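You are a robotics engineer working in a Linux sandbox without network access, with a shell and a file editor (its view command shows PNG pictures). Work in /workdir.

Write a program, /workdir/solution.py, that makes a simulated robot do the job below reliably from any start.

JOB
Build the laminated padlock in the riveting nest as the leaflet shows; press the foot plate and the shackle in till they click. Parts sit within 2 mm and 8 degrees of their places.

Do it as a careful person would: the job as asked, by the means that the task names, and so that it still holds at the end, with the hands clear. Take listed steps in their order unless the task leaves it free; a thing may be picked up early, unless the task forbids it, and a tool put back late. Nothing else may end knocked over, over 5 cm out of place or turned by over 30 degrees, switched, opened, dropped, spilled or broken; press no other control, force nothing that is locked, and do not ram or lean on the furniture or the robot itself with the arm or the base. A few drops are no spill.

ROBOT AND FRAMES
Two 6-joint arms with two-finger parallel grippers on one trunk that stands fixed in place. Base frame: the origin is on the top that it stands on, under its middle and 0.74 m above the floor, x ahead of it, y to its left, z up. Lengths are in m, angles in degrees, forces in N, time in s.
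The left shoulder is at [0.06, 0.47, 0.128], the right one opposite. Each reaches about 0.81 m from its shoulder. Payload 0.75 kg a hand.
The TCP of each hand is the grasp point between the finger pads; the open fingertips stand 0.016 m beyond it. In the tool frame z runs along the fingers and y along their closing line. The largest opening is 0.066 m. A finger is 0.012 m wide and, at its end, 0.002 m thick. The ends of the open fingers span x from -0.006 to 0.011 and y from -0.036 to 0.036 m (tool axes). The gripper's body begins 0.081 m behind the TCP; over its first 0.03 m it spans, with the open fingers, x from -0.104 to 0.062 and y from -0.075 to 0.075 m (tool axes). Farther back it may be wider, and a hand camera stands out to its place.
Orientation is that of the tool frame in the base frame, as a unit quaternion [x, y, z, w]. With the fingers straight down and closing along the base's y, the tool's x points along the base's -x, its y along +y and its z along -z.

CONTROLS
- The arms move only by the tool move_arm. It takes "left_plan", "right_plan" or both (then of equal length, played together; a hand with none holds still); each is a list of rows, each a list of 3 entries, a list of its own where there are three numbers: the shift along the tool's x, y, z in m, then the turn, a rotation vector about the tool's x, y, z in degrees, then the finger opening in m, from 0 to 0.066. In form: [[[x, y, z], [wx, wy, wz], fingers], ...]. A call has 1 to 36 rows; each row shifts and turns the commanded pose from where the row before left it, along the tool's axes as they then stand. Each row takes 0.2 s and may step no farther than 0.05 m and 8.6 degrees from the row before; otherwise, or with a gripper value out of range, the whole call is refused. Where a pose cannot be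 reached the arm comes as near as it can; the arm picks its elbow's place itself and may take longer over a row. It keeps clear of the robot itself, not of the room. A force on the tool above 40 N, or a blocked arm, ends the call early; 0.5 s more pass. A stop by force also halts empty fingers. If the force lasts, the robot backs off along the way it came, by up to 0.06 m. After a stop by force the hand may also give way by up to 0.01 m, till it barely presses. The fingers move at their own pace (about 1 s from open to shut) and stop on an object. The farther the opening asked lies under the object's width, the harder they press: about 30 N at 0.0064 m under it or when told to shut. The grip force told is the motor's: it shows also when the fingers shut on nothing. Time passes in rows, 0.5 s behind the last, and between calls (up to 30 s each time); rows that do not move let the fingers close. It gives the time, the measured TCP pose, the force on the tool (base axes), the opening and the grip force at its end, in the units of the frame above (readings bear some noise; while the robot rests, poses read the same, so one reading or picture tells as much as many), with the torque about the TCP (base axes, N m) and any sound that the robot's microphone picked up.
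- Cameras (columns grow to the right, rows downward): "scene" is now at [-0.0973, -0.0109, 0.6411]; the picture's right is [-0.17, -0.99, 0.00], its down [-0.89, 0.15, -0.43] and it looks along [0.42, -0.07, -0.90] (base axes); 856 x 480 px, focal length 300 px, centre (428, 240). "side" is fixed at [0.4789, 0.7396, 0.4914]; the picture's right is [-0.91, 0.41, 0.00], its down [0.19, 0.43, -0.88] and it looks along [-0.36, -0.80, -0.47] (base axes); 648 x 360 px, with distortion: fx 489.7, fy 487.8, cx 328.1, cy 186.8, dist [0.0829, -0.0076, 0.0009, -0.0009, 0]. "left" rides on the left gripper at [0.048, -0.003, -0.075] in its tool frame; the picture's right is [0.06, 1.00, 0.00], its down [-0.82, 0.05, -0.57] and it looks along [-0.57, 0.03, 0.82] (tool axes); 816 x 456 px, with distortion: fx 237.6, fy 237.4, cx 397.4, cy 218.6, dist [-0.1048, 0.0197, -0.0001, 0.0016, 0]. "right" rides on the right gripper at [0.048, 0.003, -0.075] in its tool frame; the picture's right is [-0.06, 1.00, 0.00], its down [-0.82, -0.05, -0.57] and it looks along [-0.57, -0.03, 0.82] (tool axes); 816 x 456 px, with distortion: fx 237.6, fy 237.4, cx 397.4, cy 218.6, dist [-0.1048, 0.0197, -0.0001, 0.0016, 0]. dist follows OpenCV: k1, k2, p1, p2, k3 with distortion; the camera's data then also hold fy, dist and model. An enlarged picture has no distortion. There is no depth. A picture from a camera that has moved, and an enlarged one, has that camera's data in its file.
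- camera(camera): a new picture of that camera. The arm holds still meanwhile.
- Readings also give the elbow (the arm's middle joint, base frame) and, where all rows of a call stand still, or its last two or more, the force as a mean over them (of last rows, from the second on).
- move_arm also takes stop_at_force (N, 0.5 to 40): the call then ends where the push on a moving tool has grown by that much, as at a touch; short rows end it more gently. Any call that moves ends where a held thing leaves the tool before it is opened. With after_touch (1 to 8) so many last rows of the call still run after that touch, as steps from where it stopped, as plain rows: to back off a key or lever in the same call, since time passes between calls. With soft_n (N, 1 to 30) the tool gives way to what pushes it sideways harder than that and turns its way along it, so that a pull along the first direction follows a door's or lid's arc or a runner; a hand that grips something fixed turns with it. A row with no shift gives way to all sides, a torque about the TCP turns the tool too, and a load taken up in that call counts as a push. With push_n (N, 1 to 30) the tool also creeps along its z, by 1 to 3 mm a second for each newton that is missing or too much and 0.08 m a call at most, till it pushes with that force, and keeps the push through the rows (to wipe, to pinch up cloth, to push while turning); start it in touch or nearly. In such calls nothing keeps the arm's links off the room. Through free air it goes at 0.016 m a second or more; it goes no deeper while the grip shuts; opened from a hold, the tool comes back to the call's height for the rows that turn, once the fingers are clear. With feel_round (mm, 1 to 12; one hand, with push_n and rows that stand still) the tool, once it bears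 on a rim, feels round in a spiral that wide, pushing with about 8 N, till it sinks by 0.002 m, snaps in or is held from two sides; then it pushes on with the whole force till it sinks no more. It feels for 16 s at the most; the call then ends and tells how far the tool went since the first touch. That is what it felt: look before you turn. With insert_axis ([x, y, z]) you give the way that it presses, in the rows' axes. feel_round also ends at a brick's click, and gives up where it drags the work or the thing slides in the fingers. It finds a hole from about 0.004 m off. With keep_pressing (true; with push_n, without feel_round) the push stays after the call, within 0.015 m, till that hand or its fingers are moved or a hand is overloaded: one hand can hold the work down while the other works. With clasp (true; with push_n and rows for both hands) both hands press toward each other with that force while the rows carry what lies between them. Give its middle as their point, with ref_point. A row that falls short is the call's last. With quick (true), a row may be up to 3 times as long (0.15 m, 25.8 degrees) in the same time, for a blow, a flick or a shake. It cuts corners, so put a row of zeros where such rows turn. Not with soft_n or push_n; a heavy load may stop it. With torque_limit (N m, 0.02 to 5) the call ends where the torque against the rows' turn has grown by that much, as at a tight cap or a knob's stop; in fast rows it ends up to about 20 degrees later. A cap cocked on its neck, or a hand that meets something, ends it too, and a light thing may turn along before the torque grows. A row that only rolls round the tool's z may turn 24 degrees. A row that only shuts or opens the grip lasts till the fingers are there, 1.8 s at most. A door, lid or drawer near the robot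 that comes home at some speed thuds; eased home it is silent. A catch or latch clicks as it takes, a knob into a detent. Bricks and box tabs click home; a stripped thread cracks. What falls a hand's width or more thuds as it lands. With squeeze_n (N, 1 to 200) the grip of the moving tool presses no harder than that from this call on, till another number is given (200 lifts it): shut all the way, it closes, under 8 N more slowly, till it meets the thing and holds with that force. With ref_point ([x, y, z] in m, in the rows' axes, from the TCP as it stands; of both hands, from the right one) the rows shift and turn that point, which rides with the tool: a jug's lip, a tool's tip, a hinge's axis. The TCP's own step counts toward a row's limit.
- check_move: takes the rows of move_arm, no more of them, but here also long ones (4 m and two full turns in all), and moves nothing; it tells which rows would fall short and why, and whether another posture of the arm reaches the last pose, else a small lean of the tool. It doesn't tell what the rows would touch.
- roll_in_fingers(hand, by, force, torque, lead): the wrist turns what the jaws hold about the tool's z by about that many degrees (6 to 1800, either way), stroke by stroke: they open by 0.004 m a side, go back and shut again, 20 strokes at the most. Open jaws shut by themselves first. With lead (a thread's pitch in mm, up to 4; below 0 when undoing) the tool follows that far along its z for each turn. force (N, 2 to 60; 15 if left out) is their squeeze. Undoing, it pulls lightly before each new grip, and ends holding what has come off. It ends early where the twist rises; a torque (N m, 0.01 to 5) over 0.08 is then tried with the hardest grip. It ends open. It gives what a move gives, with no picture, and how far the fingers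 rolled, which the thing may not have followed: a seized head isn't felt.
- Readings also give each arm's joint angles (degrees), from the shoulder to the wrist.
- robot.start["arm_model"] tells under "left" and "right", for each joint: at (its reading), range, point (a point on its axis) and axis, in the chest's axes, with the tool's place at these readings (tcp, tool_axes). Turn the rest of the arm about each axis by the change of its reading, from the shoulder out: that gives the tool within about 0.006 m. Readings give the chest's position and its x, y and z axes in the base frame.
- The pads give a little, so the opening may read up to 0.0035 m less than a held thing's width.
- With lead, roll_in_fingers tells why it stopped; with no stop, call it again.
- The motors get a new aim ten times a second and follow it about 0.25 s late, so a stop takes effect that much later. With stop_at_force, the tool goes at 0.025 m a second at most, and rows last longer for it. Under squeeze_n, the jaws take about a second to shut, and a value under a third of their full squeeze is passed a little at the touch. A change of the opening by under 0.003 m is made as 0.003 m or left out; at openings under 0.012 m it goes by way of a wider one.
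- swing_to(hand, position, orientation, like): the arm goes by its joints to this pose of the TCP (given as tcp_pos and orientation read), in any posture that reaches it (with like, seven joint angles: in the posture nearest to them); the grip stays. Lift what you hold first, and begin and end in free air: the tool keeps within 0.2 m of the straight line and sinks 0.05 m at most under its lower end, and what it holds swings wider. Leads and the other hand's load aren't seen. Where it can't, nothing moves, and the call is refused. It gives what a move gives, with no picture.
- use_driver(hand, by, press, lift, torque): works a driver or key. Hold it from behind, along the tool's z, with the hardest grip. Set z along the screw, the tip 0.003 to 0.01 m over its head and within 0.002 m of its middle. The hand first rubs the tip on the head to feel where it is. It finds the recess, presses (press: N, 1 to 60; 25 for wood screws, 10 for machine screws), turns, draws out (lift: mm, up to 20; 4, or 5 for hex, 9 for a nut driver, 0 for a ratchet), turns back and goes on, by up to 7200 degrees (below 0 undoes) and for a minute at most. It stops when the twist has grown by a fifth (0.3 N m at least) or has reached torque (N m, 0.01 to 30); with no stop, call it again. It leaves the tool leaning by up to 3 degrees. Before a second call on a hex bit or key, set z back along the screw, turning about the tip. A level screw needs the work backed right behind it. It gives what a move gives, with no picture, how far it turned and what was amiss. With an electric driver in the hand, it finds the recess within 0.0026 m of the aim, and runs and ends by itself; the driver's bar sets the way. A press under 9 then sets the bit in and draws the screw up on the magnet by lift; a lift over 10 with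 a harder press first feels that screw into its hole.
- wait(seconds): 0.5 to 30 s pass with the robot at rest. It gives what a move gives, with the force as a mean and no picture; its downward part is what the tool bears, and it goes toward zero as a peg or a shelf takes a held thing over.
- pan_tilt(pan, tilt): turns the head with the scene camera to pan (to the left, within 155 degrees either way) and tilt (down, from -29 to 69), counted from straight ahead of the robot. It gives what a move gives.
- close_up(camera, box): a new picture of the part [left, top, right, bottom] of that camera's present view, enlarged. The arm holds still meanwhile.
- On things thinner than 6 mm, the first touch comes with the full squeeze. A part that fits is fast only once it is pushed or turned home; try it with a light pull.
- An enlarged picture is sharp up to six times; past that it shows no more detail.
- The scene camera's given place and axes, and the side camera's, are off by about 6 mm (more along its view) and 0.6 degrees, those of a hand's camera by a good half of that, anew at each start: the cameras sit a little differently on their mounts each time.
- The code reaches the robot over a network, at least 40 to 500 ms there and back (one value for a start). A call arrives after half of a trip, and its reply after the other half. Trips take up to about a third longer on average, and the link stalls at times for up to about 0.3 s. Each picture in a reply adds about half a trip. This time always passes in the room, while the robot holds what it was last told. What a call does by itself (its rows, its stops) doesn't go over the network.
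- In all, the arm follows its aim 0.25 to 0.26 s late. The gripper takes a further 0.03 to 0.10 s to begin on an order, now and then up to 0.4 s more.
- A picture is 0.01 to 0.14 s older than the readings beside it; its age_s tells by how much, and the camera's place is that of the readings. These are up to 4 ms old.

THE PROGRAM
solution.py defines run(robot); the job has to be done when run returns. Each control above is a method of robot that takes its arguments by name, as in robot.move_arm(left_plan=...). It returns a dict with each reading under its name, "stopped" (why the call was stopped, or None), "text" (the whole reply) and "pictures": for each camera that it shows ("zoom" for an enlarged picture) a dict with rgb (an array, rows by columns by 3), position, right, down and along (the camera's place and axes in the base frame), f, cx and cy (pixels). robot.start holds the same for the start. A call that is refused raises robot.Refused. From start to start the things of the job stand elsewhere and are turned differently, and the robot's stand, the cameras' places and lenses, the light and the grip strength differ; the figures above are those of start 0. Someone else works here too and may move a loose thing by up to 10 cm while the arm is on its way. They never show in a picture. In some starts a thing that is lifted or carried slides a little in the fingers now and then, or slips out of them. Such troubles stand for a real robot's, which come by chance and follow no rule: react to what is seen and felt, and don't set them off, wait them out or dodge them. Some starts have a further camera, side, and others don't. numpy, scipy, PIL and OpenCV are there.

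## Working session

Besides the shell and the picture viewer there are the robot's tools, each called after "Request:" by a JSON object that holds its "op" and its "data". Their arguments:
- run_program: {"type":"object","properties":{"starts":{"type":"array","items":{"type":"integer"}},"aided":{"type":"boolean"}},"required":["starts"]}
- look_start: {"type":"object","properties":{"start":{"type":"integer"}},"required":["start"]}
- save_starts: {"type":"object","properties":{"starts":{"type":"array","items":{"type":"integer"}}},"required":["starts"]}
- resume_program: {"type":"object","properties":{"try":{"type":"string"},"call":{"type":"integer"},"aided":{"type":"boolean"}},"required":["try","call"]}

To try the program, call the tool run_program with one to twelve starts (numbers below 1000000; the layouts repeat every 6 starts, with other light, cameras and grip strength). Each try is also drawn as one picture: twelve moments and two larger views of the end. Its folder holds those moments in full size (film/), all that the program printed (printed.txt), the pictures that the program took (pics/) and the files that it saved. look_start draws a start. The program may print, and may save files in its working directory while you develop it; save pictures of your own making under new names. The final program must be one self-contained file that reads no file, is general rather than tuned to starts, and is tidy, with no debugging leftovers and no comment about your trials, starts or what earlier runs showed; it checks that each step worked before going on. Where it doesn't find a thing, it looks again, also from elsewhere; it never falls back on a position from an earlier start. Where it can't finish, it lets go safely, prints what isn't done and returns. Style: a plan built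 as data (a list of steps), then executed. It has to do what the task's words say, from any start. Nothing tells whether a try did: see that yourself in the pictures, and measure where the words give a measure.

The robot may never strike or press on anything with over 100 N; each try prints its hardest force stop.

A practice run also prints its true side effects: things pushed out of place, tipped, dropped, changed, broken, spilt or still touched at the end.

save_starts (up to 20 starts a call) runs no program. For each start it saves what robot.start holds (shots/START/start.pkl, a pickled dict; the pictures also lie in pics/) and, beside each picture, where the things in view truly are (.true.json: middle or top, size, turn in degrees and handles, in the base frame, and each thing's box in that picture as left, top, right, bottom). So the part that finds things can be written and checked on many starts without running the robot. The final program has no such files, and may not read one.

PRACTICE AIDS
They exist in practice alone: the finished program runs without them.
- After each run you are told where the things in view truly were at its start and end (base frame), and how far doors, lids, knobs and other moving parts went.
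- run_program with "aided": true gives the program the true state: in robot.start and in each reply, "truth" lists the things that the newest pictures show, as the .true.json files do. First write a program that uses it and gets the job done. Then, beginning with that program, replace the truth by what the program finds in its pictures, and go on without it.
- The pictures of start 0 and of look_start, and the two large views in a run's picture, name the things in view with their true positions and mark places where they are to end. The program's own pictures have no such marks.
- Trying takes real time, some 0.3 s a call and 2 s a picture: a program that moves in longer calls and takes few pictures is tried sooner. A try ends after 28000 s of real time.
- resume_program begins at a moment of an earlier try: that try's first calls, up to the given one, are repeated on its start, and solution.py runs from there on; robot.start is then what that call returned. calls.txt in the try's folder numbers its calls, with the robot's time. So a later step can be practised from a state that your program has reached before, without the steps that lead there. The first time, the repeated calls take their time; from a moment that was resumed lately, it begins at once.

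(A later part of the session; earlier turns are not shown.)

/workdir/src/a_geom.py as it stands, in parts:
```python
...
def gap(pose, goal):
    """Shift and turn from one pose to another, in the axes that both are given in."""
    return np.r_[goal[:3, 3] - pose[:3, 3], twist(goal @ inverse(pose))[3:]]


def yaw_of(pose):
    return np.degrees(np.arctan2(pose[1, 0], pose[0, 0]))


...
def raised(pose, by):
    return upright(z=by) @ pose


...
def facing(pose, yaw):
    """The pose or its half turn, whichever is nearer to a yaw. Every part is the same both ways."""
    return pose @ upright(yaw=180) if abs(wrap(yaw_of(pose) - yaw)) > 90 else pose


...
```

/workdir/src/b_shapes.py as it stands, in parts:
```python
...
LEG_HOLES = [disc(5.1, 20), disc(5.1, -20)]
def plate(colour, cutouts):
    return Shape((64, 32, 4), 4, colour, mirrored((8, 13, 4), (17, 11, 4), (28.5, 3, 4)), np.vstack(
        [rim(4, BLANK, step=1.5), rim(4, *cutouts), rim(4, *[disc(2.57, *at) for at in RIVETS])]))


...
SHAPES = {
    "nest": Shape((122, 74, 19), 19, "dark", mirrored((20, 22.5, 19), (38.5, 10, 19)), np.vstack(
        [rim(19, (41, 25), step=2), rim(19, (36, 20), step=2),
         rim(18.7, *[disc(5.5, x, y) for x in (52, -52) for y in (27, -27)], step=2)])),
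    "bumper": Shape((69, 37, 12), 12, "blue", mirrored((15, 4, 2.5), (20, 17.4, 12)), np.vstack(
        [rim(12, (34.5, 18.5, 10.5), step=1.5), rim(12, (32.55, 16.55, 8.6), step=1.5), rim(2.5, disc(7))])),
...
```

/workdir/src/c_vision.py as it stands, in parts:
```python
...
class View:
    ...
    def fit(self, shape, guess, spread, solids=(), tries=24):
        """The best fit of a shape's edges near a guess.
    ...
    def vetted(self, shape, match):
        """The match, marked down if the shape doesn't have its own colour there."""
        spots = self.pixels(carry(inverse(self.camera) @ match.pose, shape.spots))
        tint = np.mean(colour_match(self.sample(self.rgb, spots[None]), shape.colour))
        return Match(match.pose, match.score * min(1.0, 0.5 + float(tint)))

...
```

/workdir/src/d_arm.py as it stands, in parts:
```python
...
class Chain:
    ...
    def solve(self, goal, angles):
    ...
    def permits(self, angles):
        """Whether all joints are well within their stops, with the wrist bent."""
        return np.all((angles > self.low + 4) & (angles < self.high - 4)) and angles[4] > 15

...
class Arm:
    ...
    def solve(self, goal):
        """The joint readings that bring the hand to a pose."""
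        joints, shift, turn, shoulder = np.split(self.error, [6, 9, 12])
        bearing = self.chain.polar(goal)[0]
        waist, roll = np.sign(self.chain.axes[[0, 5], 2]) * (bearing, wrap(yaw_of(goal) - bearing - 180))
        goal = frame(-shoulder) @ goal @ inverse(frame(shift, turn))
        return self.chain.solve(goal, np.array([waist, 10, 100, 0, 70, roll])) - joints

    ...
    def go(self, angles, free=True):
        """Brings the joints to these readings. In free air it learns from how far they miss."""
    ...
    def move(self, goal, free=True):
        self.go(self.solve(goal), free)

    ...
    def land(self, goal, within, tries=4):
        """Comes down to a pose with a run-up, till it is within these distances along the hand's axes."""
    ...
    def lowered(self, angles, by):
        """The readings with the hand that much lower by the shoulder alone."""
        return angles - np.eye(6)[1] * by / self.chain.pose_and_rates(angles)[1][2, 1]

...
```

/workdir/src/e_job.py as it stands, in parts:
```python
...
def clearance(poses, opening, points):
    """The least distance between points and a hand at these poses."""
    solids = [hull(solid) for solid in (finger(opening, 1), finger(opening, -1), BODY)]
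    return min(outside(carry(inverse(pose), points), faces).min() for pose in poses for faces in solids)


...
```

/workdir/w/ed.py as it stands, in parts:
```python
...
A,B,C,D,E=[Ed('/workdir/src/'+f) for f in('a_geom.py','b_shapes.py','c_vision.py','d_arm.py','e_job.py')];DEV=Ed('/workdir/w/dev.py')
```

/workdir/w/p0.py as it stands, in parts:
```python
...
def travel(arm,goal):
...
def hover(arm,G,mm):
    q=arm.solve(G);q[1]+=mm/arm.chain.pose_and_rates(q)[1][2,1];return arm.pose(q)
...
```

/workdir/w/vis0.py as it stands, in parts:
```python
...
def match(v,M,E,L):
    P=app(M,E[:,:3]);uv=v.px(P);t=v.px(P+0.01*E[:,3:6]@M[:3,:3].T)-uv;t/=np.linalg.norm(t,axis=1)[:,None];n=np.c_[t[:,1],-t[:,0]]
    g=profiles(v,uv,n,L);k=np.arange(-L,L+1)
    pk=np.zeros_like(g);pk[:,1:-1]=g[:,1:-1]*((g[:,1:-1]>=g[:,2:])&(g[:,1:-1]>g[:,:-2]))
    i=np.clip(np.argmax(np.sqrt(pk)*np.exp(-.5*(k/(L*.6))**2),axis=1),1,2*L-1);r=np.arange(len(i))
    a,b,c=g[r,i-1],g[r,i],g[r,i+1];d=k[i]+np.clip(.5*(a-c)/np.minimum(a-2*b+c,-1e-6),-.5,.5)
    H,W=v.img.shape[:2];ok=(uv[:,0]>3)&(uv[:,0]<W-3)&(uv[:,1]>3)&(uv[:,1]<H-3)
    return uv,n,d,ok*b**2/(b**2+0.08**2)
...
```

```bash
cd /workdir && sed -n 331,800p src/e_job.py
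```

```text
            yield arm.look(carry(upright(*middle), slab(150, 130, 0))), middle, (150, 130)

    def survey(self, step=None, attempt=0, kind="nest"):
        """Finds the nest and the loose parts, looking from elsewhere too till that kind is among them."""
        self.clear()
        counts = (Counter(step.kind for step in PLAN if step.action == "put") + Counter(nest=int(self.nest is None))
                  - Counter(part.kind for part in self.built))
        solids = self.rests + [part.solid(4) for part in self.built + self.ghosts]
        for pan in (0, 30, -30, None):
            found = identify(list(self.hand_views() if pan is None else self.head_views(pan)), counts, solids)
            if any(part.kind == kind for part in found):
                break
        else:
            self.loose += [Part(part.kind, part.pose, fallen=True) for part in self.ghosts if part.kind == kind]
            self.ghosts = []
            raise Setback(f"no {kind} in sight")
        self.loose = [part for part in found if part.kind != "nest"]
        if self.nest is None:
            self.nest = next(part.pose for part in found if part.kind == "nest")
            self.rests = [carry(self.nest, block(61, 37, 0, 19)), *rests(self.loose)]

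    def calibrate(self, step, attempt):
        """Each arm learns what its readings are off by, from seeing the empty nest from several sides."""
        shape = SHAPES["nest"]
        for arm in sorted(self.arms, key=lambda arm: arm is not self.arm):
            self.use(arm)
            nest, count = self.natural(self.nest), 0
            for k, (x, y, z, yaw) in enumerate([(30, 20, 135, 0), (40, 25, 115, 55), (40, -5, 115, -55), (15, 5, 70, 0)]):
                goal = upright(nest[0, 3] + x + 8 * attempt, nest[1, 3] + y * arm.side, z, yaw_of(nest) + yaw * arm.side)
                if k == 0:
                    self.travel(goal)
                    arm.find_fingers()
                elif k < 3 or count:
                    arm.move(goal)
                reach, turn = (10, 3) if count > 1 else (35, 12)
                match = arm.look(carry(nest, shape.box(reach + 4))).locate(
                    shape, variants(nest, (8, -8, 16, -16), 5), (5, 5, 8, 4, 4, 4), reach, turn)
                if match.score > SURE - 0.04 * attempt:
                    arm.learn(match.pose, nest, (0.5, 0.5, 0.5, 0.3, 0.3, 0.3))
                    count += 1
            if count < 2:
                raise Setback("the hand's camera doesn't find the nest")

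    def view_nest(self):
        """A picture of the nest, what hides parts of it, and where the nest is in it."""
        view = self.arm.look(carry(self.nest, corners((-62, -38, 15), (62, 38, 50))))
        solids = [Part(self.load.part.kind, self.arm.pose() @ self.load.held).body()] if self.load else []
        match = view.locate(SHAPES["nest"], [self.nest], (1.5, 1.5, 1.5, 0.5, 0.5, 1), 5, 2,
                            solids + [part.body() for part in self.built])
        return view, solids, match.pose if match.score > SEEN else self.nest

    def sight(self, part, reach, turn):
        """Corrects a loose part's pose, and tells how plainly it shows there.

        A large one that lies flat also tells the arm its height and lean.
        """
        arm = self.arm
        if part.fallen:
            shape, guesses, spread = SHAPES[part.kind], variants(part.pose, (4, -4), 5), (2.5, 2.5, 2.5, 3, 3, 3)
        else:
            shape, heights = waiting(part.kind)
            rises = [z + rise - part.pose[2, 3] for z in heights for rise in (0, 6, -6)]
            guesses = variants(part.pose, rises, 3 * shape.large)
            spread = (2.5, 2.5, 2.5, 1.5, 1.5, 3) if shape.large else (2, 2, 1.2, 0.6, 0.6, 3)
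        view = (self.look_round if part.fallen else arm.look)(carry(part.pose, shape.box(reach + 4)))
        match = view.locate(shape, guesses, spread, reach, turn)
        if match.score > SEEN and part.fallen:
            part.pose = match.pose
        elif match.score > SEEN:
            from_hand = inverse(arm.pose()) @ match.pose
            flat = levelled(match.pose, min(heights, key=lambda z: abs(z - match.pose[2, 3])))
            if shape.large and match.score > PLAIN and np.all(np.abs(gap(match.pose, flat)) < (1, 1, 5, 3, 3, 1)):
                arm.learn(match.pose, flat, (50, 50, 0.5, 0.35, 0.35, 50))
            part.pose = arm.pose() @ from_hand
            part.fallen = tilt_of(part.pose) > 4
            part.pose = part.pose if part.fallen else levelled(part.pose)
        return match.score

    def look_round(self, points):
        """A close-up of these points, with what is fixed near them as solids."""
        view, middle = self.arm.look(points), points.mean(axis=0)[:2]
        view.solids += [solid for solid in self.rests + [part.body() for part in self.built]
                        if np.linalg.norm(solid[:, :2] - middle, axis=1).min() < 120]
        return view

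    def hunt(self, part, seat):
        """Finds a fallen part near where it was last, in pictures from two sides or more."""
        shape, place = SHAPES[part.kind], carry(part.pose, (0, 0, SHAPES[part.kind].level))[:2]
        others = [other.pose for other in self.loose + self.built if other.kind == part.kind and not other.fallen]

        def astray(matches):
            """Those that are neither in the seat nor where another of its kind belongs."""
            matches = [Match(turned_up(part.kind, match.pose), match.score) for match in matches]
            return [match for match in matches if not any(
                np.all(np.abs(gap(pose, facing(match.pose, yaw_of(pose)))) < (7, 7, 2.7, 6, 6, 10))
                for pose in [seat, *others])]

        self.use(min(self.arms, key=lambda arm: arm.chain.polar(part.pose)[1] - 50 * (arm is self.arm)))
        arm, views, best = self.arm, [], Match(part.pose, 0.0)
        arm.grip(WIDE)
        over = upright(*place, 0, arm.chain.polar(part.pose)[0] + 180)
        for (lean, back), yaw in product(((0, 45), (0, 0), (-20, 0)), (40, -40, 100, -100)):
            hand = over @ upright(yaw=yaw) @ frame((back, 0, 0), (0, lean, 0)) @ upright(z=CLEAR + 10)
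            if best.score > PLAIN or len(views) > 3 or not self.allows(arm, hand, WIDE):
                continue
            self.travel(hand)
            view = self.look_round(carry(over, column(0, 0, (70 + shape.size[0] / 2, 0, 30))))
            seeds = astray([view.locate(shape, [part.pose], (3,) * 6, 5, 3), *view.sweep(shape, place, 70)])[:6]
            for other, other_seeds in views:
                best = best_of([best, *astray(view.confirm(shape, seed, other) for seed in other_seeds),
                                *astray(other.confirm(shape, seed, view) for seed in seeds)])
            views.append((view, seeds))
        if best.score < SEEN:
            self.loose.remove(part)
            self.ghosts.append(part)
            raise Setback("it isn't where it was")
        part.pose = best.pose

    # taking a part

    def choose(self, parts, arms, grasps):
        """The safest way to bring a hand to one of these parts, as arm, part and grasp."""
        options = []
        for part, arm in product(parts, arms):
            floor, (bearing, distance) = part.floor, arm.chain.polar(part.pose)
            for grasp in grasps if distance < 620 else []:
                hand = part.pose @ grasp.hand
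                if hand[2, 2] < 0.55 or lowest(hand, grasp.tips) < floor - 1.7 or lowest(hand, BODY) < 12:
                    continue
                roll, behind = abs(wrap(yaw_of(hand) - bearing - 180)), -100 - carry(hand, BODY)[:, 0].min()
                cost = (grasp.doubt + tilt_of(hand) / 4 + 15 * abs(hand[2, 1]) + max(0, behind) / 8
                        + (not grasp.builds) * (20 + 0.6 * max(0, tilt_of(grasp.hand) - 35))
                        + roll / 30 + distance / 50 + (arm is not self.arm))
                options.append((cost, arm, part, grasp, floor))
        best, least, points = None, 150, {part: self.obstacles(but=part) for part in parts}
        for cost, arm, part, grasp, floor in sorted(options, key=lambda option: option[0]):
            if cost >= least:
                break
            hands = grasp.on(part.pose, floor)
            room = clearance(hands, grasp.opening, points[part])
            cost += 4 * max(0, 5 - room, 5 - 2 * room) + 25 * sum(
                np.all(np.abs(gap(hands[1], tried)) < (5, 5, 5, 8, 8, 8)) for tried in self.tried)
            if cost < least and all(self.allows(arm, hand, grasp.opening) for hand in hands):
                best, least = (arm, part, grasp), cost
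        if best is None:
            raise Setback("it is out of reach")
        return best

    def holding(self):
        width, grasp = self.arm.width(), self.load.grasp
        return width > 0.5 and (not grasp.builds or -3.5 < width - grasp.width < 2)

    def take(self, part, grasp):
        arm, (start, hand) = self.arm, grasp.on(part.pose, part.floor)
        self.tried.append(hand)
        self.hover(start)
        arm.grip(max(grasp.opening, waiting(part.kind)[0].size[1] + 16))
        arm.move(start @ upright(z=max(carry(inverse(start), part.skin())[:, 2].max() + 12, 24)))
        seen = self.sight(part, 5, 3) > SEEN
        start, hand = grasp.on(part.pose, part.floor)
        arm.grip(grasp.opening)
        if not seen or arm.land(start, (0.8, 0.6, 0.5))[2] > 2:
            part.fallen = True
            raise Setback("the fingers don't get down beside it" if seen else "it can't be made out from close by")
        if grasp.entry:
            arm.move(hand, free=False)
        arm.rest()
        arm.grip(0, squeeze_n=HANDLING[part.kind].squeeze)
        miss = twist(inverse(hand) @ arm.pose())[:3] * (1, 0, 1)
        self.load = Load(part, grasp, inverse(hand @ frame(miss)) @ part.pose)
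        self.loose.remove(part)
        if not self.holding():
            self.loose.append(self.let_go())
            raise Setback("the fingers didn't close on it")
        arm.move(raised(arm.pose(), 25), free=False)

    def let_go(self):
        """Opens the fingers and draws them back. Gives the part, which may have settled any way."""
        arm, width = self.arm, self.load.grasp.width
        arm.rest()
        part = Part(self.load.part.kind, arm.pose() @ self.load.held, fallen=True)
        arm.grip(width + (14 if width < 25 else 34))
        self.load = None
        arm.move(arm.pose() @ upright(z=30), free=False)
        return part

    def free_places(self):
        """Places on the bench with room round them."""
        points, side = self.obstacles()[:, :2], self.arm.side
        return sorted(product(range(140, 281, 20), range(side * 80, side * 321, side * 20)), key=lambda at: np.hypot(
            at[0] - 200, at[1] - side * 200) / 20 - min(np.linalg.norm(points - at, axis=1).min(), 75))[:5]

    def put_aside(self):
        """Sets the load down on the bench, or the shackle back into its stand."""
        arm, part, grasp = self.arm, self.load.part, Grasp(inverse(self.load.held), self.load.grasp.width)
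        back = part.kind == "shackle" and tilt_of(part.pose) < 10
        if not back:
            pose = resting(part.kind, grasp)
            part = self.choose([Part(part.kind, upright(*place, 0, yaw) @ pose)
                                for place in self.free_places() for yaw in range(0, 360, 30)], [arm], [grasp])[1]
        goal = part.pose @ grasp.hand
        self.travel(goal)
        arm.land(raised(goal, 22 if back else 3), (1, 1, 1))
        arm.move(goal, free=False)
        self.let_go()
        self.loose.append(Part(part.kind, part.pose, fallen=tilt_of(part.pose) > 4))

    def fetch(self, step):
        """Takes a part in a grip that it can be built in with, a fallen one before the others."""
        grasps = HANDLING[step.kind].grasps
        for _ in range(8):
            parts = [part for part in self.loose if part.kind == step.kind]
            part = next((part for part in parts if part.fallen), None)
            try:
                if part is None:
                    arm, part, grasp = self.choose(parts, self.arms, grasps)
                    self.use(arm)
                    arm.grip(WIDE)
                    self.tried.append(grasp.on(part.pose, part.floor)[1])
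                    self.hover(self.tried[-1])
                    self.tried.pop()
                    part.fallen |= self.sight(part, 28, 12) < PLAIN
                if part.fallen:
                    self.hunt(part, self.seat(step))
                self.take(*self.choose([part], [self.arm], grasps)[1:])
            except Unreachable:
                if self.load:
                    raise
                continue
            if self.load.grasp.builds:
                return
            self.put_aside()
        raise Setback("found no good grip")

    # building it in

    def seat(self, step):
        return self.nest @ upright(step.x, 0, step.z)

    def measure_load(self):
        """Looks at how the part sits in the fingers."""
        arm, load = self.arm, self.load
        if not self.holding():
            raise Setback("it slipped out of the fingers")
        shape = SHAPES[load.part.kind]
        slides = [arm.pose() @ frame((0, 0, drop), (0, pitch, 0)) @ load.held
                  for drop, pitch in product((0, -3, -6, 3), (0, -7, 7, -14, 14))]
        match = arm.look(carry(slides[0], shape.box(7))).locate(shape, slides, (1.5,) * 6, 8, 6)
        if match.score < SEEN:
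            raise Setback("it can't be made out in the fingers")
        load.held = inverse(arm.pose()) @ match.pose

    def find_seat(self, step):
        """Where the part is to go, as the hand's camera sees it from where it is."""
        view, solids, nest = self.view_nest()
        guide = next((part for part in self.built[::-1] if part.kind == HANDLING[step.kind].guide), None)
        if guide:
            later = [part.body() for part in self.built[self.built.index(guide) + 1:]]
            guess = nest @ inverse(self.nest) @ guide.pose
            match = view.locate(SHAPES[guide.kind], [guess], (0.6, 0.6, 0.6, 0.3, 0.3, 0.6), 2, 0, solids + later)
            nest = (match.pose if match.score > SEEN else guess) @ upright(z=-guide.pose[2, 3])
        return facing(levelled(nest @ upright(step.x, 0, step.z)), yaw_of(self.arm.pose() @ self.load.held))

    def above(self, seat):
        """How far the part in the fingers is above its seat."""
        return (self.arm.pose() @ self.load.held)[2, 3] - seat[2, 3]

    def enter(self, step):
        """Brings the part over its seat and a little way in."""
        arm, handling = self.arm, HANDLING[step.kind]
        mouth, seat = handling.mouth - step.z, self.seat(step)
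        ends = [seat @ upright(yaw=flip) for flip in (0, 180)]
        seat = max(ends, key=lambda end: min(clearance([end @ inverse(self.load.held)], 40, self.posts), 40)
                   - abs(wrap(yaw_of(end @ inverse(self.load.held)) - arm.chain.polar(end)[0] - 180)) / 5)
        self.travel(seat @ inverse(self.load.held))
        for k in range(9):
            if k % 3 == 0:
                arm.move(raised(seat, mouth + 12) @ inverse(self.load.held))
                self.measure_load()
                seat = self.find_seat(step)
            aside = (k > 2) * 0.5 * np.array([np.cos(2.4 * k), np.sin(2.4 * k)])
            touching = arm.solve(seat @ upright(*aside, mouth) @ inverse(self.load.held))
            arm.land(arm.pose(arm.lowered(touching, -2)), (handling.within, handling.within, 0.8))
            arm.sink(min(mouth, 5) + 2)
            if not self.holding():
                raise Setback("it slipped out of the fingers")
            if self.above(seat) < mouth - 1.8:
                return seat
        raise Setback("it doesn't go in")

    def lower(self, step, seat):
        """Takes the part down to where it can be let go, easing it past what stands up from below."""
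        arm, handling = self.arm, HANDLING[step.kind]
        stop = max(27 - step.z, 1.8 if step.shake else 0.3) if handling is PLATE else handling.proud + 0.6
        for k in range(8):
            if self.above(seat) > stop + 0.7:
                arm.move(raised(seat, stop) @ inverse(self.load.held), free=False)
            if self.above(seat) < stop + 1.4:
                if step.shake:
                    arm.shake(1.5)
                return
            if k % 2 and not step.square:
                arm.shake(1 + k / 4, press=2)
            else:
                arm.sink(-3)
                arm.shake(1 + k / 8)
        arm.move(raised(seat, handling.mouth - step.z + 5) @ inverse(self.load.held), free=False)
        raise Setback("it doesn't go down")

    def inspect(self, step):
        """The part's pose if it sits in its place."""
        arm, seat = self.arm, self.seat(step)
        shape = SHAPES[step.kind]
        goal = self.natural(self.nest) @ upright(z=max(step.z + shape.size[2] + 18, 70))
        if np.abs(gap(arm.pose(), goal)[[0, 1, 3, 4]]).max() > 25:
            self.travel(goal)
        arm.move(goal)
        arm.grip(WIDE)
        view, _, nest = self.view_nest()
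        seen = nest @ inverse(self.nest)
        if step.kind == "shackle":
            view = arm.look(carry(seat, shape.box(6)))
        match = view.vetted(shape, view.fit(shape, seen @ seat, (0.7, 0.7, 3, 2, 2, 1.5), tries=36))
        miss, (under, over) = twist(inverse(seen @ seat) @ match.pose), HANDLING[step.kind].home
        if match.score > SEEN and np.hypot(*miss[:2]) < 2 and under < miss[2] < over and np.hypot(*miss[3:5]) < 4:
            return levelled(inverse(seen) @ match.pose, step.z)
        return None

    def jiggle(self, part):
        """Lifts a plate a little on its rivets and shakes it, which centres what stands in it."""
        arm, goal = self.arm, self.natural(levelled(part.pose)) @ upright(z=1.5)
        self.travel(goal)
        arm.grip(50)
        arm.land(goal, (1, 0.6, 0.5))
        arm.rest()
        arm.grip(0, squeeze_n=10)
        arm.sink(-1)
        arm.shake(1.5)
        arm.rest()
        arm.grip(WIDE)
        arm.move(raised(goal, 30), free=False)

    def put(self, step, attempt):
        clicks = self.link.clicks
        pose = self.inspect(step) if attempt else None
        if pose is None:
            parts = [part for part in self.loose if part.kind == step.kind]
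            if not any(part.fallen for part in parts):
                if attempt or not parts:
                    self.survey(kind=step.kind)
                if step.square:
                    self.jiggle(next(part for part in self.built[::-1] if part.kind == step.kind))
            self.fetch(step)
            self.lower(step, self.enter(step))
            self.loose.append(self.let_go())
            pose = self.inspect(step)
        if self.link.clicks > clicks:
            self.clicked.add(step.kind)
        if pose is None:
            raise Setback("it doesn't sit in its place")
        self.loose, self.tried = [part for part in self.loose if not part.fallen], []
        self.built.append(Part(step.kind, pose))

    def press(self, step, attempt):
        """Presses on the part's middle with the fingertips till it clicks."""
        if step.kind in self.clicked:
            return
        arm, clicks = self.arm, self.link.clicks
        top = self.natural(self.built[-1].pose) @ (upright(z=72) if step.kind == "shackle" else upright(3, 0, 4))
        if attempt:
            self.travel(top)
        arm.grip(4)
        arm.land(raised(top, 3.5), (1, 0.5, 1))
        arm.sink(4)
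        for force in (10, 18, 25, 30):
            if self.link.clicks == clicks:
                arm.rows(np.zeros((6, 6)), push_n=force)
        arm.move(raised(top, 45), free=False)
        arm.grip(WIDE)
        if self.link.clicks == clicks:
            raise Setback("it doesn't click")
        self.clicked.add(step.kind)


def run(robot):
    job = Job(robot)
    for number, step in enumerate(PLAN):
        try:
            job.perform(step)
        except Setback:
            with suppress(Setback):
                job.perform(PLAN[-1])
            print("Not done:", ", ".join(f"{rest.action} {rest.kind}".strip() for rest in PLAN[number:]))
            return
    print("The padlock is built.")
```

```bash
cd /workdir && cat mk.sh tr.sh w/dev.py w/x40.py w/ed.py; ls runs | tail -30; ls shots | head -30
```

```text
#!/bin/bash
# usage: mk.sh file...   (library + dev hooks + experiment)
cd /workdir; cat src/[a-e]_*.py w/dev.py "$@" > solution.py; python3 -c "import ast;ast.parse(open('solution.py').read())"
#!/bin/bash
# usage: tr.sh run from to [extra exclusion regex]
grep -vE "hunt [a-z]|  above|view_nest|sight [a-z]|measure_load [a-z]${4:+|$4}" /workdir/runs/$1/trace.txt | awk -v a=$2 -v b=$3 '$1>=a && $1<=b' | sed -e 's/array(//g; s/np\.//g; s/  */ /g' | cut -c1-140


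# ---- development hooks
import pickle, time, sys, traceback
LOG=[];NP=[0];BASE=[0];VERBOSE=[]
np.set_printoptions(precision=1,suppress=True,linewidth=200)
def ncalls(): return BASE[0]+sum(l['t']=='call' for l in LOG)
def say(*a): VERBOSE.append('%d '%ncalls()+' '.join(str(x) for x in a))
_call=Link.call
def call(self,control,**kw):
    try: r=_call(self,control,**kw)
    except Unreachable as e:
        say('REFUSED',control,e);LOG.append(dict(t='refused',control=control,kw=kw));raise
    if r['pictures']: NP[0]+=1
    LOG.append(dict(t='call',control=control,kw={k:v for k,v in kw.items() if not k.endswith('_plan')},npic=NP[0],r={k:v for k,v in r.items() if k not in('pictures','text') and (k!='truth' or r['pictures'])}))
    if r['stopped']: say('STOPPED',r['stopped']);print('STOPPED',ncalls(),r['stopped'])
    if r.get('heard'): say('HEARD',r['heard'])
    return r
Link.call=call
_go=Arm.go
def go(self,angles,free=True):
    q0=self.angles();lead=self.lead.copy()
    _go(self,angles,free)
    LOG.append(dict(t='move',arm=self.name,q0=q0,goal=angles,q=self.angles(),aim=self.aim.copy(),lead=lead,free=free,miss=twist(inverse(self.pose(angles))@self.pose()),n=ncalls()))
Arm.go=go
_vinit=View.__init__
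def vinit(self,picture,camera,solids=()):
    _vinit(self,picture,camera,solids);self.n=ncalls();self.key=(picture['f'],picture['cx'],picture['cy'],list(picture['position']))
View.__init__=vinit
_fit=View.fit
def fit(self,shape,guess,spread,solids=(),tries=24):
    m=_fit(self,shape,guess,spread,solids,tries);f=sys._getframe(1)
    while f.f_code.co_name in('locate','<listcomp>','<genexpr>','g','ranked','best_of'): f=f.f_back
    tag=f.f_code.co_name
    kind=next((k for k,s in SHAPES.items() if s is shape),'fingers')
    LOG.append(dict(t='sight',kind=kind,guess=guess,pose=m.pose,score=m.score,sol=[*self.solids,*solids],camera=self.camera,spread=spread,tag=tag,n=self.n,key=self.key))
    if tag not in('identify','sweep','confirm'): say(' ',tag,kind,'%.2f'%m.score,twist(inverse(guess)@m.pose))
    return m
View.fit=fit
def traced(cls,name,fmt):
    f=getattr(cls,name)
    def g(self,*a,**k):
        r=f(self,*a,**k);t=fmt(self,r,*a,**k)
        if t is not None: say(' ',name,t)
        return r
    setattr(cls,name,g)
traced(Arm,'land',lambda s,r,*a,**k:r)
traced(View,'confirm',lambda s,r,sh,m,o:'%.2f+%.2f '%(m.score,2*r.score-m.score)+str(r.pose[:3,3])+' tilt %d'%tilt_of(r.pose) if r.score>.5 else None)
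traced(Job,'hunt',lambda s,r,p,seat:(p.kind,p.pose[:3,3],'tilt %d'%tilt_of(p.pose)))
traced(Job,'sight',lambda s,r,p,*a:(p.kind,'%.2f'%r,p.pose[:3,3],p.fallen))
traced(Job,'put_aside',lambda s,r:(s.loose[-1].pose[:3,3],'tilt %d'%tilt_of(s.loose[-1].pose)))
traced(Arm,'shake',lambda s,r,*a,**k:(a,k))
traced(Job,'above',lambda s,r,seat:twist(inverse(seat)@s.arm.pose()@s.load.held))
traced(Job,'holding',lambda s,r:None if r else 'NO %.1f'%s.arm.width())
traced(Job,'measure_load',lambda s,r:(twist(s.load.held@s.load.grasp.hand),round(s.arm.width(),1)))
traced(Job,'survey',lambda s,r,*a,**k:' '.join('%s(%d,%d,%d)'%(p.kind[:2]+p.kind[-2:],*p.pose[:2,3],yaw_of(p.pose)) for p in [Part('nest',s.nest)]+s.loose))
traced(Job,'calibrate',lambda s,r,*a:[x.error for x in s.arms])
_take=Job.take
def take(self,part,grasp):
    hs=grasp.on(part.pose,part.floor);h=hs[1];b,d=self.arm.chain.polar(h)
    say('TAKE',self.arm.name,part.kind,part.pose[:3,3],'r%d roll%d lean%d side%d rel%d'%(d,wrap(yaw_of(h)-b-180),-np.degrees(np.arcsin(h[2,0])),57*h[2,1],tilt_of(grasp.hand)),'w',grasp.width,grasp.builds,'doubt %.0f room %.0f'%(grasp.doubt,clearance(hs,grasp.opening,self.obstacles(part))))
    _take(self,part,grasp)
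Job.take=take
_setback=Setback.__init__
def setback(self,*a): say('SETBACK',*a);_setback(self,*a)
Setback.__init__=setback
def enc(o,memo):
    if isinstance(o,(Job,Link,Arm,Chain,Part,Load,Grasp)):
        if id(o) in memo: return('REF',id(o))
        memo.add(id(o));return('OBJ',id(o),type(o).__name__,{k:enc(v,memo) for k,v in o.__dict__.items() if k!='robot'})
    if isinstance(o,dict): return {k:(np.zeros(v.shape[:2]+(0,)) if k=='rgb' else enc(v,memo)) for k,v in o.items() if k not in('truth','text')}
    if isinstance(o,list): return [enc(v,memo) for v in o]
    return o
def dec(o,memo):
    if isinstance(o,tuple) and o and isinstance(o[0],str):
        if o[0]=='REF': return memo[o[1]]
        if o[0]=='OBJ':
            x=memo[o[1]]=object.__new__(globals()[o[2]]);x.__dict__.update({k:dec(v,memo) for k,v in o[3].items()});return x
    if isinstance(o,dict): return {k:dec(v,memo) for k,v in o.items()}
    if isinstance(o,list): return [dec(v,memo) for v in o]
    return o
STATES={}
_perform=Job.perform
def perform(self,step):
    i=[k for k,s in enumerate(PLAN) if s is step][0]
    if i<FIRST[0] or i>LAST[0]: return
    STATES[i]=(ncalls(),pickle.dumps(enc(self,set())));say('STEP',i,step.action,step.kind,step.z,'t=%d cpu=%d'%(self.link.state['clock'],time.process_time()))
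    _perform(self,step)
Job.perform=perform
FIRST=[0];LAST=[99];RESUME=[None]
_init=Job.__init__
def init(self,robot):
    if not RESUME[0]: return _init(self,robot)
    run_,i=RESUME[0];n,blob=pickle.load(open('/workdir/runs/%s/log.pkl'%run_,'rb'))['states'][i]
    self.__dict__.update(dec(pickle.loads(blob),{}).__dict__);self.link.robot=robot;BASE[0]=n;FIRST[0]=i
    print('restored clock',self.link.state['clock'],robot.start['clock'])
Job.__init__=init
_run=run
def run(robot):
    try: _run(robot)
    except Exception: say(traceback.format_exc());print(traceback.format_exc()[-500:])
    finally:
        pickle.dump(dict(log=LOG,states=STATES,start={k:v for k,v in robot.start.items() if k!='pictures'}),open('log.pkl','wb'))
        open('trace.txt','w').write('\n'.join(VERBOSE)+'\n')

# drop drill
DRILLS=[['dog','bore plate','core','cam','foot plate'],['cam','latch plate','dog','shackle','core'],['core','shackle plate','bumper','dog','latch plate']]
def drill(self,step,attempt):
    if not DROPPED:
        self.fetch(step);arm=self.arm
        for _ in range(50):
            x,y=RNG.uniform(110,260),arm.side*RNG.uniform(20,280)
            goal=upright(x,y,CLEAR,arm.chain.polar(upright(x,y))[0]+180+RNG.uniform(-90,90))@frame(turn=(RNG.uniform(-25,25),RNG.uniform(-35,35),0))
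            if self.allows(arm,goal,WIDE): break
        self.travel(goal);arm.grip(WIDE);arm.opening=0;arm.grip(0);DROPPED.append(1);arm.origin=arm.pose();say('DROP',step.kind,goal[:3,3],tilt_of(goal))
        raise Setback('dropped')
    if not any(p.fallen for p in self.loose if p.kind==step.kind): self.survey(kind=step.kind)
    self.fetch(step);self.travel(self.natural(self.nest)@inverse(self.load.held)@upright(z=100));self.measure_load();self.put_aside()
Job.drill=drill
def _run(robot):
    global RNG,DROPPED
    job=Job(robot);job.perform(PLAN[0]);job.perform(PLAN[1])
    seed=int(abs(robot.start['pictures']['scene']['position'][0])*1e5)+int(abs(robot.start['pictures']['left']['position'][1])*1e5);RNG=np.random.default_rng(seed)
    for kind in DRILLS[seed%3]:
        DROPPED=[];z=next(s for s in PLAN if s.kind==kind);n=ncalls();say('DRILL',kind)
        try: _perform(job,Step('drill',kind,z.z,z.x));r='ok'
        except Setback: r='FAILED';job.load=None;job.loose=[p for p in job.loose if not p.fallen];job.clear()
        job.tried=[];print('==',kind,r,n,ncalls());say('RESULT',kind,r)
class Ed:
    def __init__(s,f): s.f=f;s.t=open(f).read()
    def __call__(s,a,b,n=1):
        assert s.t.count(a)==n,(a,s.t.count(a)); s.t=s.t.replace(a,b); open(s.f,'w').write(s.t); return s
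    def span(s,a,b,new):
        i=s.t.index(a);j=s.t.index(b,i);s.t=s.t[:i]+new+s.t[j:];open(s.f,'w').write(s.t);return s
A,B,C,D,E=[Ed('/workdir/src/'+f) for f in('a_geom.py','b_shapes.py','c_vision.py','d_arm.py','e_job.py')];DEV=Ed('/workdir/w/dev.py')
027_start0
028_start0
029_start12
029_start15
029_start16
030_start16
031_start16
032_start16
033_start18
033_start19
033_start20
033_start21
033_start22
033_start23
033_start24
033_start25
033_start26
033_start27
033_start28
033_start29
034_start22
035_start30
035_start33
035_start34
036_start0
036_start1
036_start2
036_start3
036_start4
036_start5
0
1
10
11
12
13
14
15
16
17
2
3
4
5
6
7
8
9
```

```bash
cd /workdir && cat w/lib.py w/ov.py w/stat.py w/t33.py w/t38.py; ls runs/036_start0 runs/035_start30
```

```text
import sys,glob,json,pickle,os
sys.path.insert(0,'/workdir/w')
from mont import mont
from plot import plot
for f in sorted(glob.glob('/workdir/src/[a-e]_*.py')): exec(compile(open(f).read(),f,'exec'))
np.set_printoptions(precision=2,suppress=True,linewidth=200)
def loadpic(f,camera=None,solids=()):
    d=json.load(open(f[:-4]+'.json'));d['rgb']=cv2.imread(f)[:,:,::-1].copy();v=View(d,camera_pose(d) if camera is None else camera,solids);v.file=f
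    return v
def rundir(r): return r if os.path.isdir(r) else sorted(glob.glob('/workdir/runs/%s*'%r))[0]
_IDX={}
def picfile(run,l):
    if run not in _IDX: _IDX[run]=[(f[:-5]+'.png',json.load(open(f))) for f in sorted(glob.glob(run+'/pics/*zoom.json'),key=lambda f:int(f.split('/')[-1].split('_')[0]))]
    k=l['key'];return min(_IDX[run],key=lambda e:abs(e[1]['f']-k[0])+abs(e[1]['cx']-k[1])+abs(e[1]['cy']-k[2])+1e4*np.abs(np.array(e[1]['position'])-k[3]).sum())[0]
def viewof(run,l): return loadpic(picfile(run,l),l['camera'],l['sol'])
def getlog(run): return pickle.load(open(rundir(run)+'/log.pkl','rb'))
def px(v,P): return v.pixels(carry(inverse(v.camera),P))
def draw(v,shape,pose,im=None,col=(0,0,255),up=1):
    if im is None: im=cv2.resize(v.rgb[:,:,::-1].copy(),None,fx=up,fy=up,interpolation=cv2.INTER_CUBIC)
    c=inverse(v.camera)@pose;P=carry(c,shape.seen_from(inverse(c)[:3,3])[0]);P=P[~hidden(P,v.hulls(()))]
    for u in (v.pixels(P)+.5)*up-.5: cv2.circle(im,(int(round(u[0]*16)),int(round(u[1]*16))),14,col,-1,cv2.LINE_AA,4)
    return im
def crop(v,im,shape,pose,size=400,up=1,margin=2):
    u=px(v,carry(pose,shape.box(margin)))*up;c=(u.min(0)+u.max(0))/2;h=(u.max(0)-u.min(0)).max()/2
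    M=np.array([[size/2/h,0,size/2-c[0]*size/2/h],[0,size/2/h,size/2-c[1]*size/2/h]])
    return cv2.warpAffine(im,M,(size,size),flags=cv2.INTER_AREA if h>size/2 else cv2.INTER_LINEAR)
def label(im,t):
    cv2.putText(im,t,(4,16),0,0.5,(0,255,255),1);return im
# usage: ov.py run [full|raw] cols size sel...   sel = call numbers, tags, kinds or tag:kind ; best fit per picture and kind
from lib import *
run=rundir(sys.argv[1]);a=sys.argv[2:];mode=a.pop(0) if a[0] in('full','raw') else '';cols,size=int(a[0]),int(a[1]);sel=a[2:]
best={}
for l in getlog(run)['log']:
    if l['t']=='sight' and l['kind']!='fingers' and l['tag']!='identify' and any(s in(str(l['n']),l['tag'],l['kind'],l['tag']+':'+l['kind'],'%d:%s'%(l['n'],l['kind'])) for s in sel):
        k=(l['n'],'' if mode=='raw' else l['kind'])
        if k not in best or l['score']>best[k]['score']: best[k]=l
ims=[]
for l in best.values():
    v=viewof(run,l);S=SHAPES[l['kind']]
    if mode: im=cv2.resize(draw(v,S,l['pose']) if mode=='full' else v.rgb[:,:,::-1].copy(),None,fx=size/v.rgb.shape[1],fy=size/v.rgb.shape[1],interpolation=cv2.INTER_AREA)
    else: im=crop(v,draw(v,S,l['pose'],up=2),S,l['pose'],size,2)
    ims.append(label(im,'%d %s %s %.2f'%(l['n'],l['tag'],l['kind'],l['score'])))
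mont(ims,'w/m.png',cols)
# usage: stat.py tag runs...  : best fit per picture, summarised per kind
import sys,pickle,glob,numpy as np
from cur import *
np.set_printoptions(precision=1,suppress=True,linewidth=200)
tag=sys.argv[1];R={}
for pat in sys.argv[2:]:
  for d in sorted(glob.glob('/workdir/runs/%s*/log.pkl'%pat)):
    log=pickle.load(open(d,'rb'))['log'];best={};nest={}
    for l in log:
        if l['t']=='sight' and l['tag']==tag:
            k=(l['n'],l['kind'])
            if k not in best or l['score']>best[k]['score']: best[k]=l
    for l in best.values(): R.setdefault(l['kind'],[]).append((l['score'],*twist(inverse(l['guess'])@l['pose']),d.split('/')[-2][:3]+'_'+d.split('/')[-2][9:]+':%d'%l['n']))
for k,v in R.items():
    a=np.array([x[:7] for x in v]);o=np.argsort(a[:,0])
    print('%-13s n%d score med %.2f'%(k,len(v),np.median(a[:,0])),'low',' '.join('%.2f@%s'%(a[i,0],v[i][7]) for i in o[:3]),'| z',np.percentile(a[:,3],[0,10,50,90,100]),'xy',np.abs(a[:,1:3]).max(0),'tilt',np.abs(a[:,4:6]).max(0))
import sys,pickle
src=open('/workdir/w/cur.py').read()+open('/workdir/w/dev.py').read()
exec(src)
import time
def state(run_,i):
    L=pickle.load(open('/workdir/runs/%s/log.pkl'%run_,'rb'))
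    job=dec(pickle.loads(L['states'][i][1]),{})
    if not isinstance(job.rests,list):
        job.rests=[job.rests];job.tried=[];job.ghosts=[]
        for p in job.loose+job.built: p.fallen=False
        for a in job.arms: a.chain=Chain(L['start']['arm_model'][a.name],np.array(L['start']['chest position']))
    job.posts=np.vstack([column(0, 0, (50, 15, 105), (25, 120, 300)),*(arm_base(*arm.chain.points[0, :2]) for arm in job.arms)])
    return job
def show(job,arm,part,g):
    hs=g.on(part.pose,part.floor);h=hs[1];b,d=arm.chain.polar(h);q=arm.solve(h)
    print('  ',arm.name,part.pose[:3,3],'r%d roll%d lean%d side%d rel%d'%(d,wrap(yaw_of(h)-b-180),-57*h[2,0],57*h[2,1],tilt_of(g.hand)),'w',g.width,g.builds,'doubt %.0f entry %d room %.0f posts %.0f'%(g.doubt,g.entry,clearance(hs,g.opening,job.obstacles(part)),clearance([arm.chain.pose(q)],g.opening,job.posts)),q)
if __name__=='__main__':
  for run_,i,kind in (('033_start22',13,'dog'),('033_start27',13,'dog'),('033_start28',13,'dog'),('033_start21',13,'dog'),('033_start21',15,'latch plate'),('033_start24',9,'bore plate'),('033_start24',2,'bumper'),('033_start24',3,'foot plate'),('033_start24',18,'shackle')):
    job=state(run_,i);parts=[p for p in job.loose if p.kind==kind];print(run_,kind,len(parts))
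    for k in range(3):
        t=time.time();arm,part,g=job.choose(parts,job.arms,HANDLING[kind].grasps);print('%.1fs'%(time.time()-t),end='');show(job,arm,part,g);job.tried.append(g.on(part.pose,part.floor)[1])
from lib import *
for run in sorted(glob.glob('/workdir/runs/%s*'%sys.argv[1])):
    calls=[l for l in getlog(run)['log'] if l['t']=='call']
    for i,c in enumerate(calls):
        if c['r'].get('stopped') and 'left the tool' in c['r']['stopped']:
            h='left' if 'left hand' in c['r']['stopped'] else 'right'
            print(run[-11:],i+1)
            for k in range(i-3,i+2):
                r=calls[k]['r']
                if h+'_tcp_pos' in r: print('   ',k+1,calls[k]['control'],'t%.1f'%r['clock'],np.round(np.array(r[h+'_tcp_pos'])*1000),'open %.1f'%(r[h+'_opening']*1000),r[h+'_grip_force'],r.get('heard') or '')
runs/035_start30:
calls.txt
film.png
log.pkl
printed.txt
solution.py
trace.txt

runs/036_start0:
calls.txt
film.png
log.pkl
printed.txt
solution.py
trace.txt
```

```bash
cd /workdir/w && python3 t38.py 033 | awk 'NR%6==1 || NR%6==4 || NR%6==5' | head -60; cd ..; grep -h "SETBACK\|RESULT" runs/036_*/trace.txt | cut -d' ' -f2- | sort | uniq -c | sort -rn | head -40
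```

```text
033_start18 141
    140 swing_to t197.8 [  32. -185.  147.] open 16.6 0.0 
    141 swing_to t198.8 [  32. -185.  148.] open 0.0 19.2 
033_start18 501
    500 swing_to t880.6 [ 259. -252.  148.] open 31.0 27.9 
    501 swing_to t882.2 [ 242. -140.  163.] open 0.0 20.2 thud
033_start18 725
    724 swing_to t1186.3 [ 236. -128.  148.] open 31.0 27.8 
    725 swing_to t1188.3 [110.   1. 141.] open 0.0 19.8 
033_start23 234
    233 swing_to t375.8 [  54. -118.   56.] open 31.0 32.8 
    234 swing_to t377.7 [  55. -115.  141.] open 0.0 25.9 thud
033_start23 278
    279 swing_to t457.3 [116.   5.  92.] open 0.0 25.6 
033_start24 147
    145 swing_to t214.3 [  32. -185.  147.] open 30.8 32.7 
    148 swing_to t218.9 [99.  7. 89.] open 0.0 24.9 
033_start28 69
    67 move_arm t82.0 [226. 293.  39.] open 57.1 33.0 
    70 swing_to t86.2 [ 99.   4. 168.] open 0.0 25.6 
     35 SETBACK it can't be made out from close by
     34 SETBACK a joint would pass its stop
     29 SETBACK dropped
     13 SETBACK it isn't where it was
     12 SETBACK tried too often
      8 SETBACK it found no way there; nothing moved
      7 SETBACK it is out of reach
      6 SETBACK the fingers don't get down beside it
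      6 SETBACK no core in sight
      5 SETBACK it slipped out of the fingers
      5 RESULT core FAILED
      4 SETBACK the fingers didn't close on it
      4 RESULT dog ok
      3 SETBACK no cam in sight
      3 RESULT latch plate ok
      2 RESULT foot plate ok
      2 RESULT dog FAILED
      2 RESULT cam ok
      2 RESULT bumper ok
      2 RESULT bore plate ok
      1 RESULT shackle plate ok
      1 RESULT shackle plate FAILED
      1 RESULT shackle FAILED
      1 RESULT core ok
      1 RESULT cam FAILED
      1 RESULT bore plate FAILED
```

```bash
cd /workdir/w && cp -r ../src ../old/src_036 && cat > e1.py <<'EOF'
from ed import *
D('''    def learn(self, seen, truly, spread):''','''    def reaches(self, goal):
        angles = self.solve(goal)
        return self.chain.permits(angles) and np.abs(gap(self.pose(angles), goal)).max() < 0.1

    def learn(self, seen, truly, spread):''')
D('''    def sink(self, by):''','''    def rise(self, by):
        """Moves straight up, or by the shoulder alone where the hand can't keep its lean."""
        goal = raised(self.pose(), by)
        self.go(self.solve(goal) if self.reaches(goal) else self.lowered(self.angles(), -by), free=False)

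    def sink(self, by):''')
E('''        angles = arm.solve(pose)
        return (arm.chain.permits(angles) and np.abs(gap(arm.pose(angles), pose)).max() < 0.1
                and clearance([arm.chain.pose(angles)], opening, self.posts) > 5)
''','''        return arm.reaches(pose) and clearance([arm.chain.pose(arm.solve(pose))], opening, self.posts) > 5
''')
E('''            arm.move(raised(arm.pose(), height - arm.pose()[2, 3]))
''','''            arm.rise(height - arm.pose()[2, 3])
''')
E('''        arm.move(raised(arm.pose(), 25), free=False)
''','''        arm.rise(25)
''')
E('''        self.travel(goal)
        arm.land(raised(goal, 22 if back else 3), (1, 1, 1))
''','''        self.hover(goal)
        arm.land(raised(goal, 22 if back else 3), (1, 1, 1))
''')
E('''        others = [other.pose for other in self.loose + self.built if other.kind == part.kind and not other.fallen]
''','''        others = [other.pose for other in self.loose + self.built
                  if SHAPES[other.kind].size == shape.size and not other.fallen]
''')
E('''            return [match for match in matches if not any(
                np.all(np.abs(gap(pose, facing(match.pose, yaw_of(pose)))) < (7, 7, 2.7, 6, 6, 10))
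                for pose in [seat, *others])]
''','''            return [match for match in matches if not any(lies_at(match.pose, pose) for pose in [seat, *others])]
''')
E('''def turned_up(kind, pose):''','''def lies_at(pose, place):
    """Whether a pose is about that of a known place, or under it."""
    miss = gap(place, facing(pose, yaw_of(place)))
    return miss[2] < 2.7 and np.all(np.abs(miss[[0, 1, 3, 4, 5]]) < (12, 12, 6, 6, 10))


def turned_up(kind, pose):''')
C('''        return self.vetted(shape, match)

    def sweep(''','''        twins = [other for other in SHAPES.values()
                 if other is not shape and (other.size, other.colour) == (shape.size, shape.colour)]
        if any(self.fit(twin, match.pose, spread, solids, tries=3).score > match.score + 0.03 for twin in twins):
            match.score /= 2
        return self.vetted(shape, match)

    def sweep(''')
B('plate("dark", LEG_HOLES)','plate("grey", LEG_HOLES)')
EOF
python3 e1.py && cd .. && ./mk.sh
```

```text
(no output)
```

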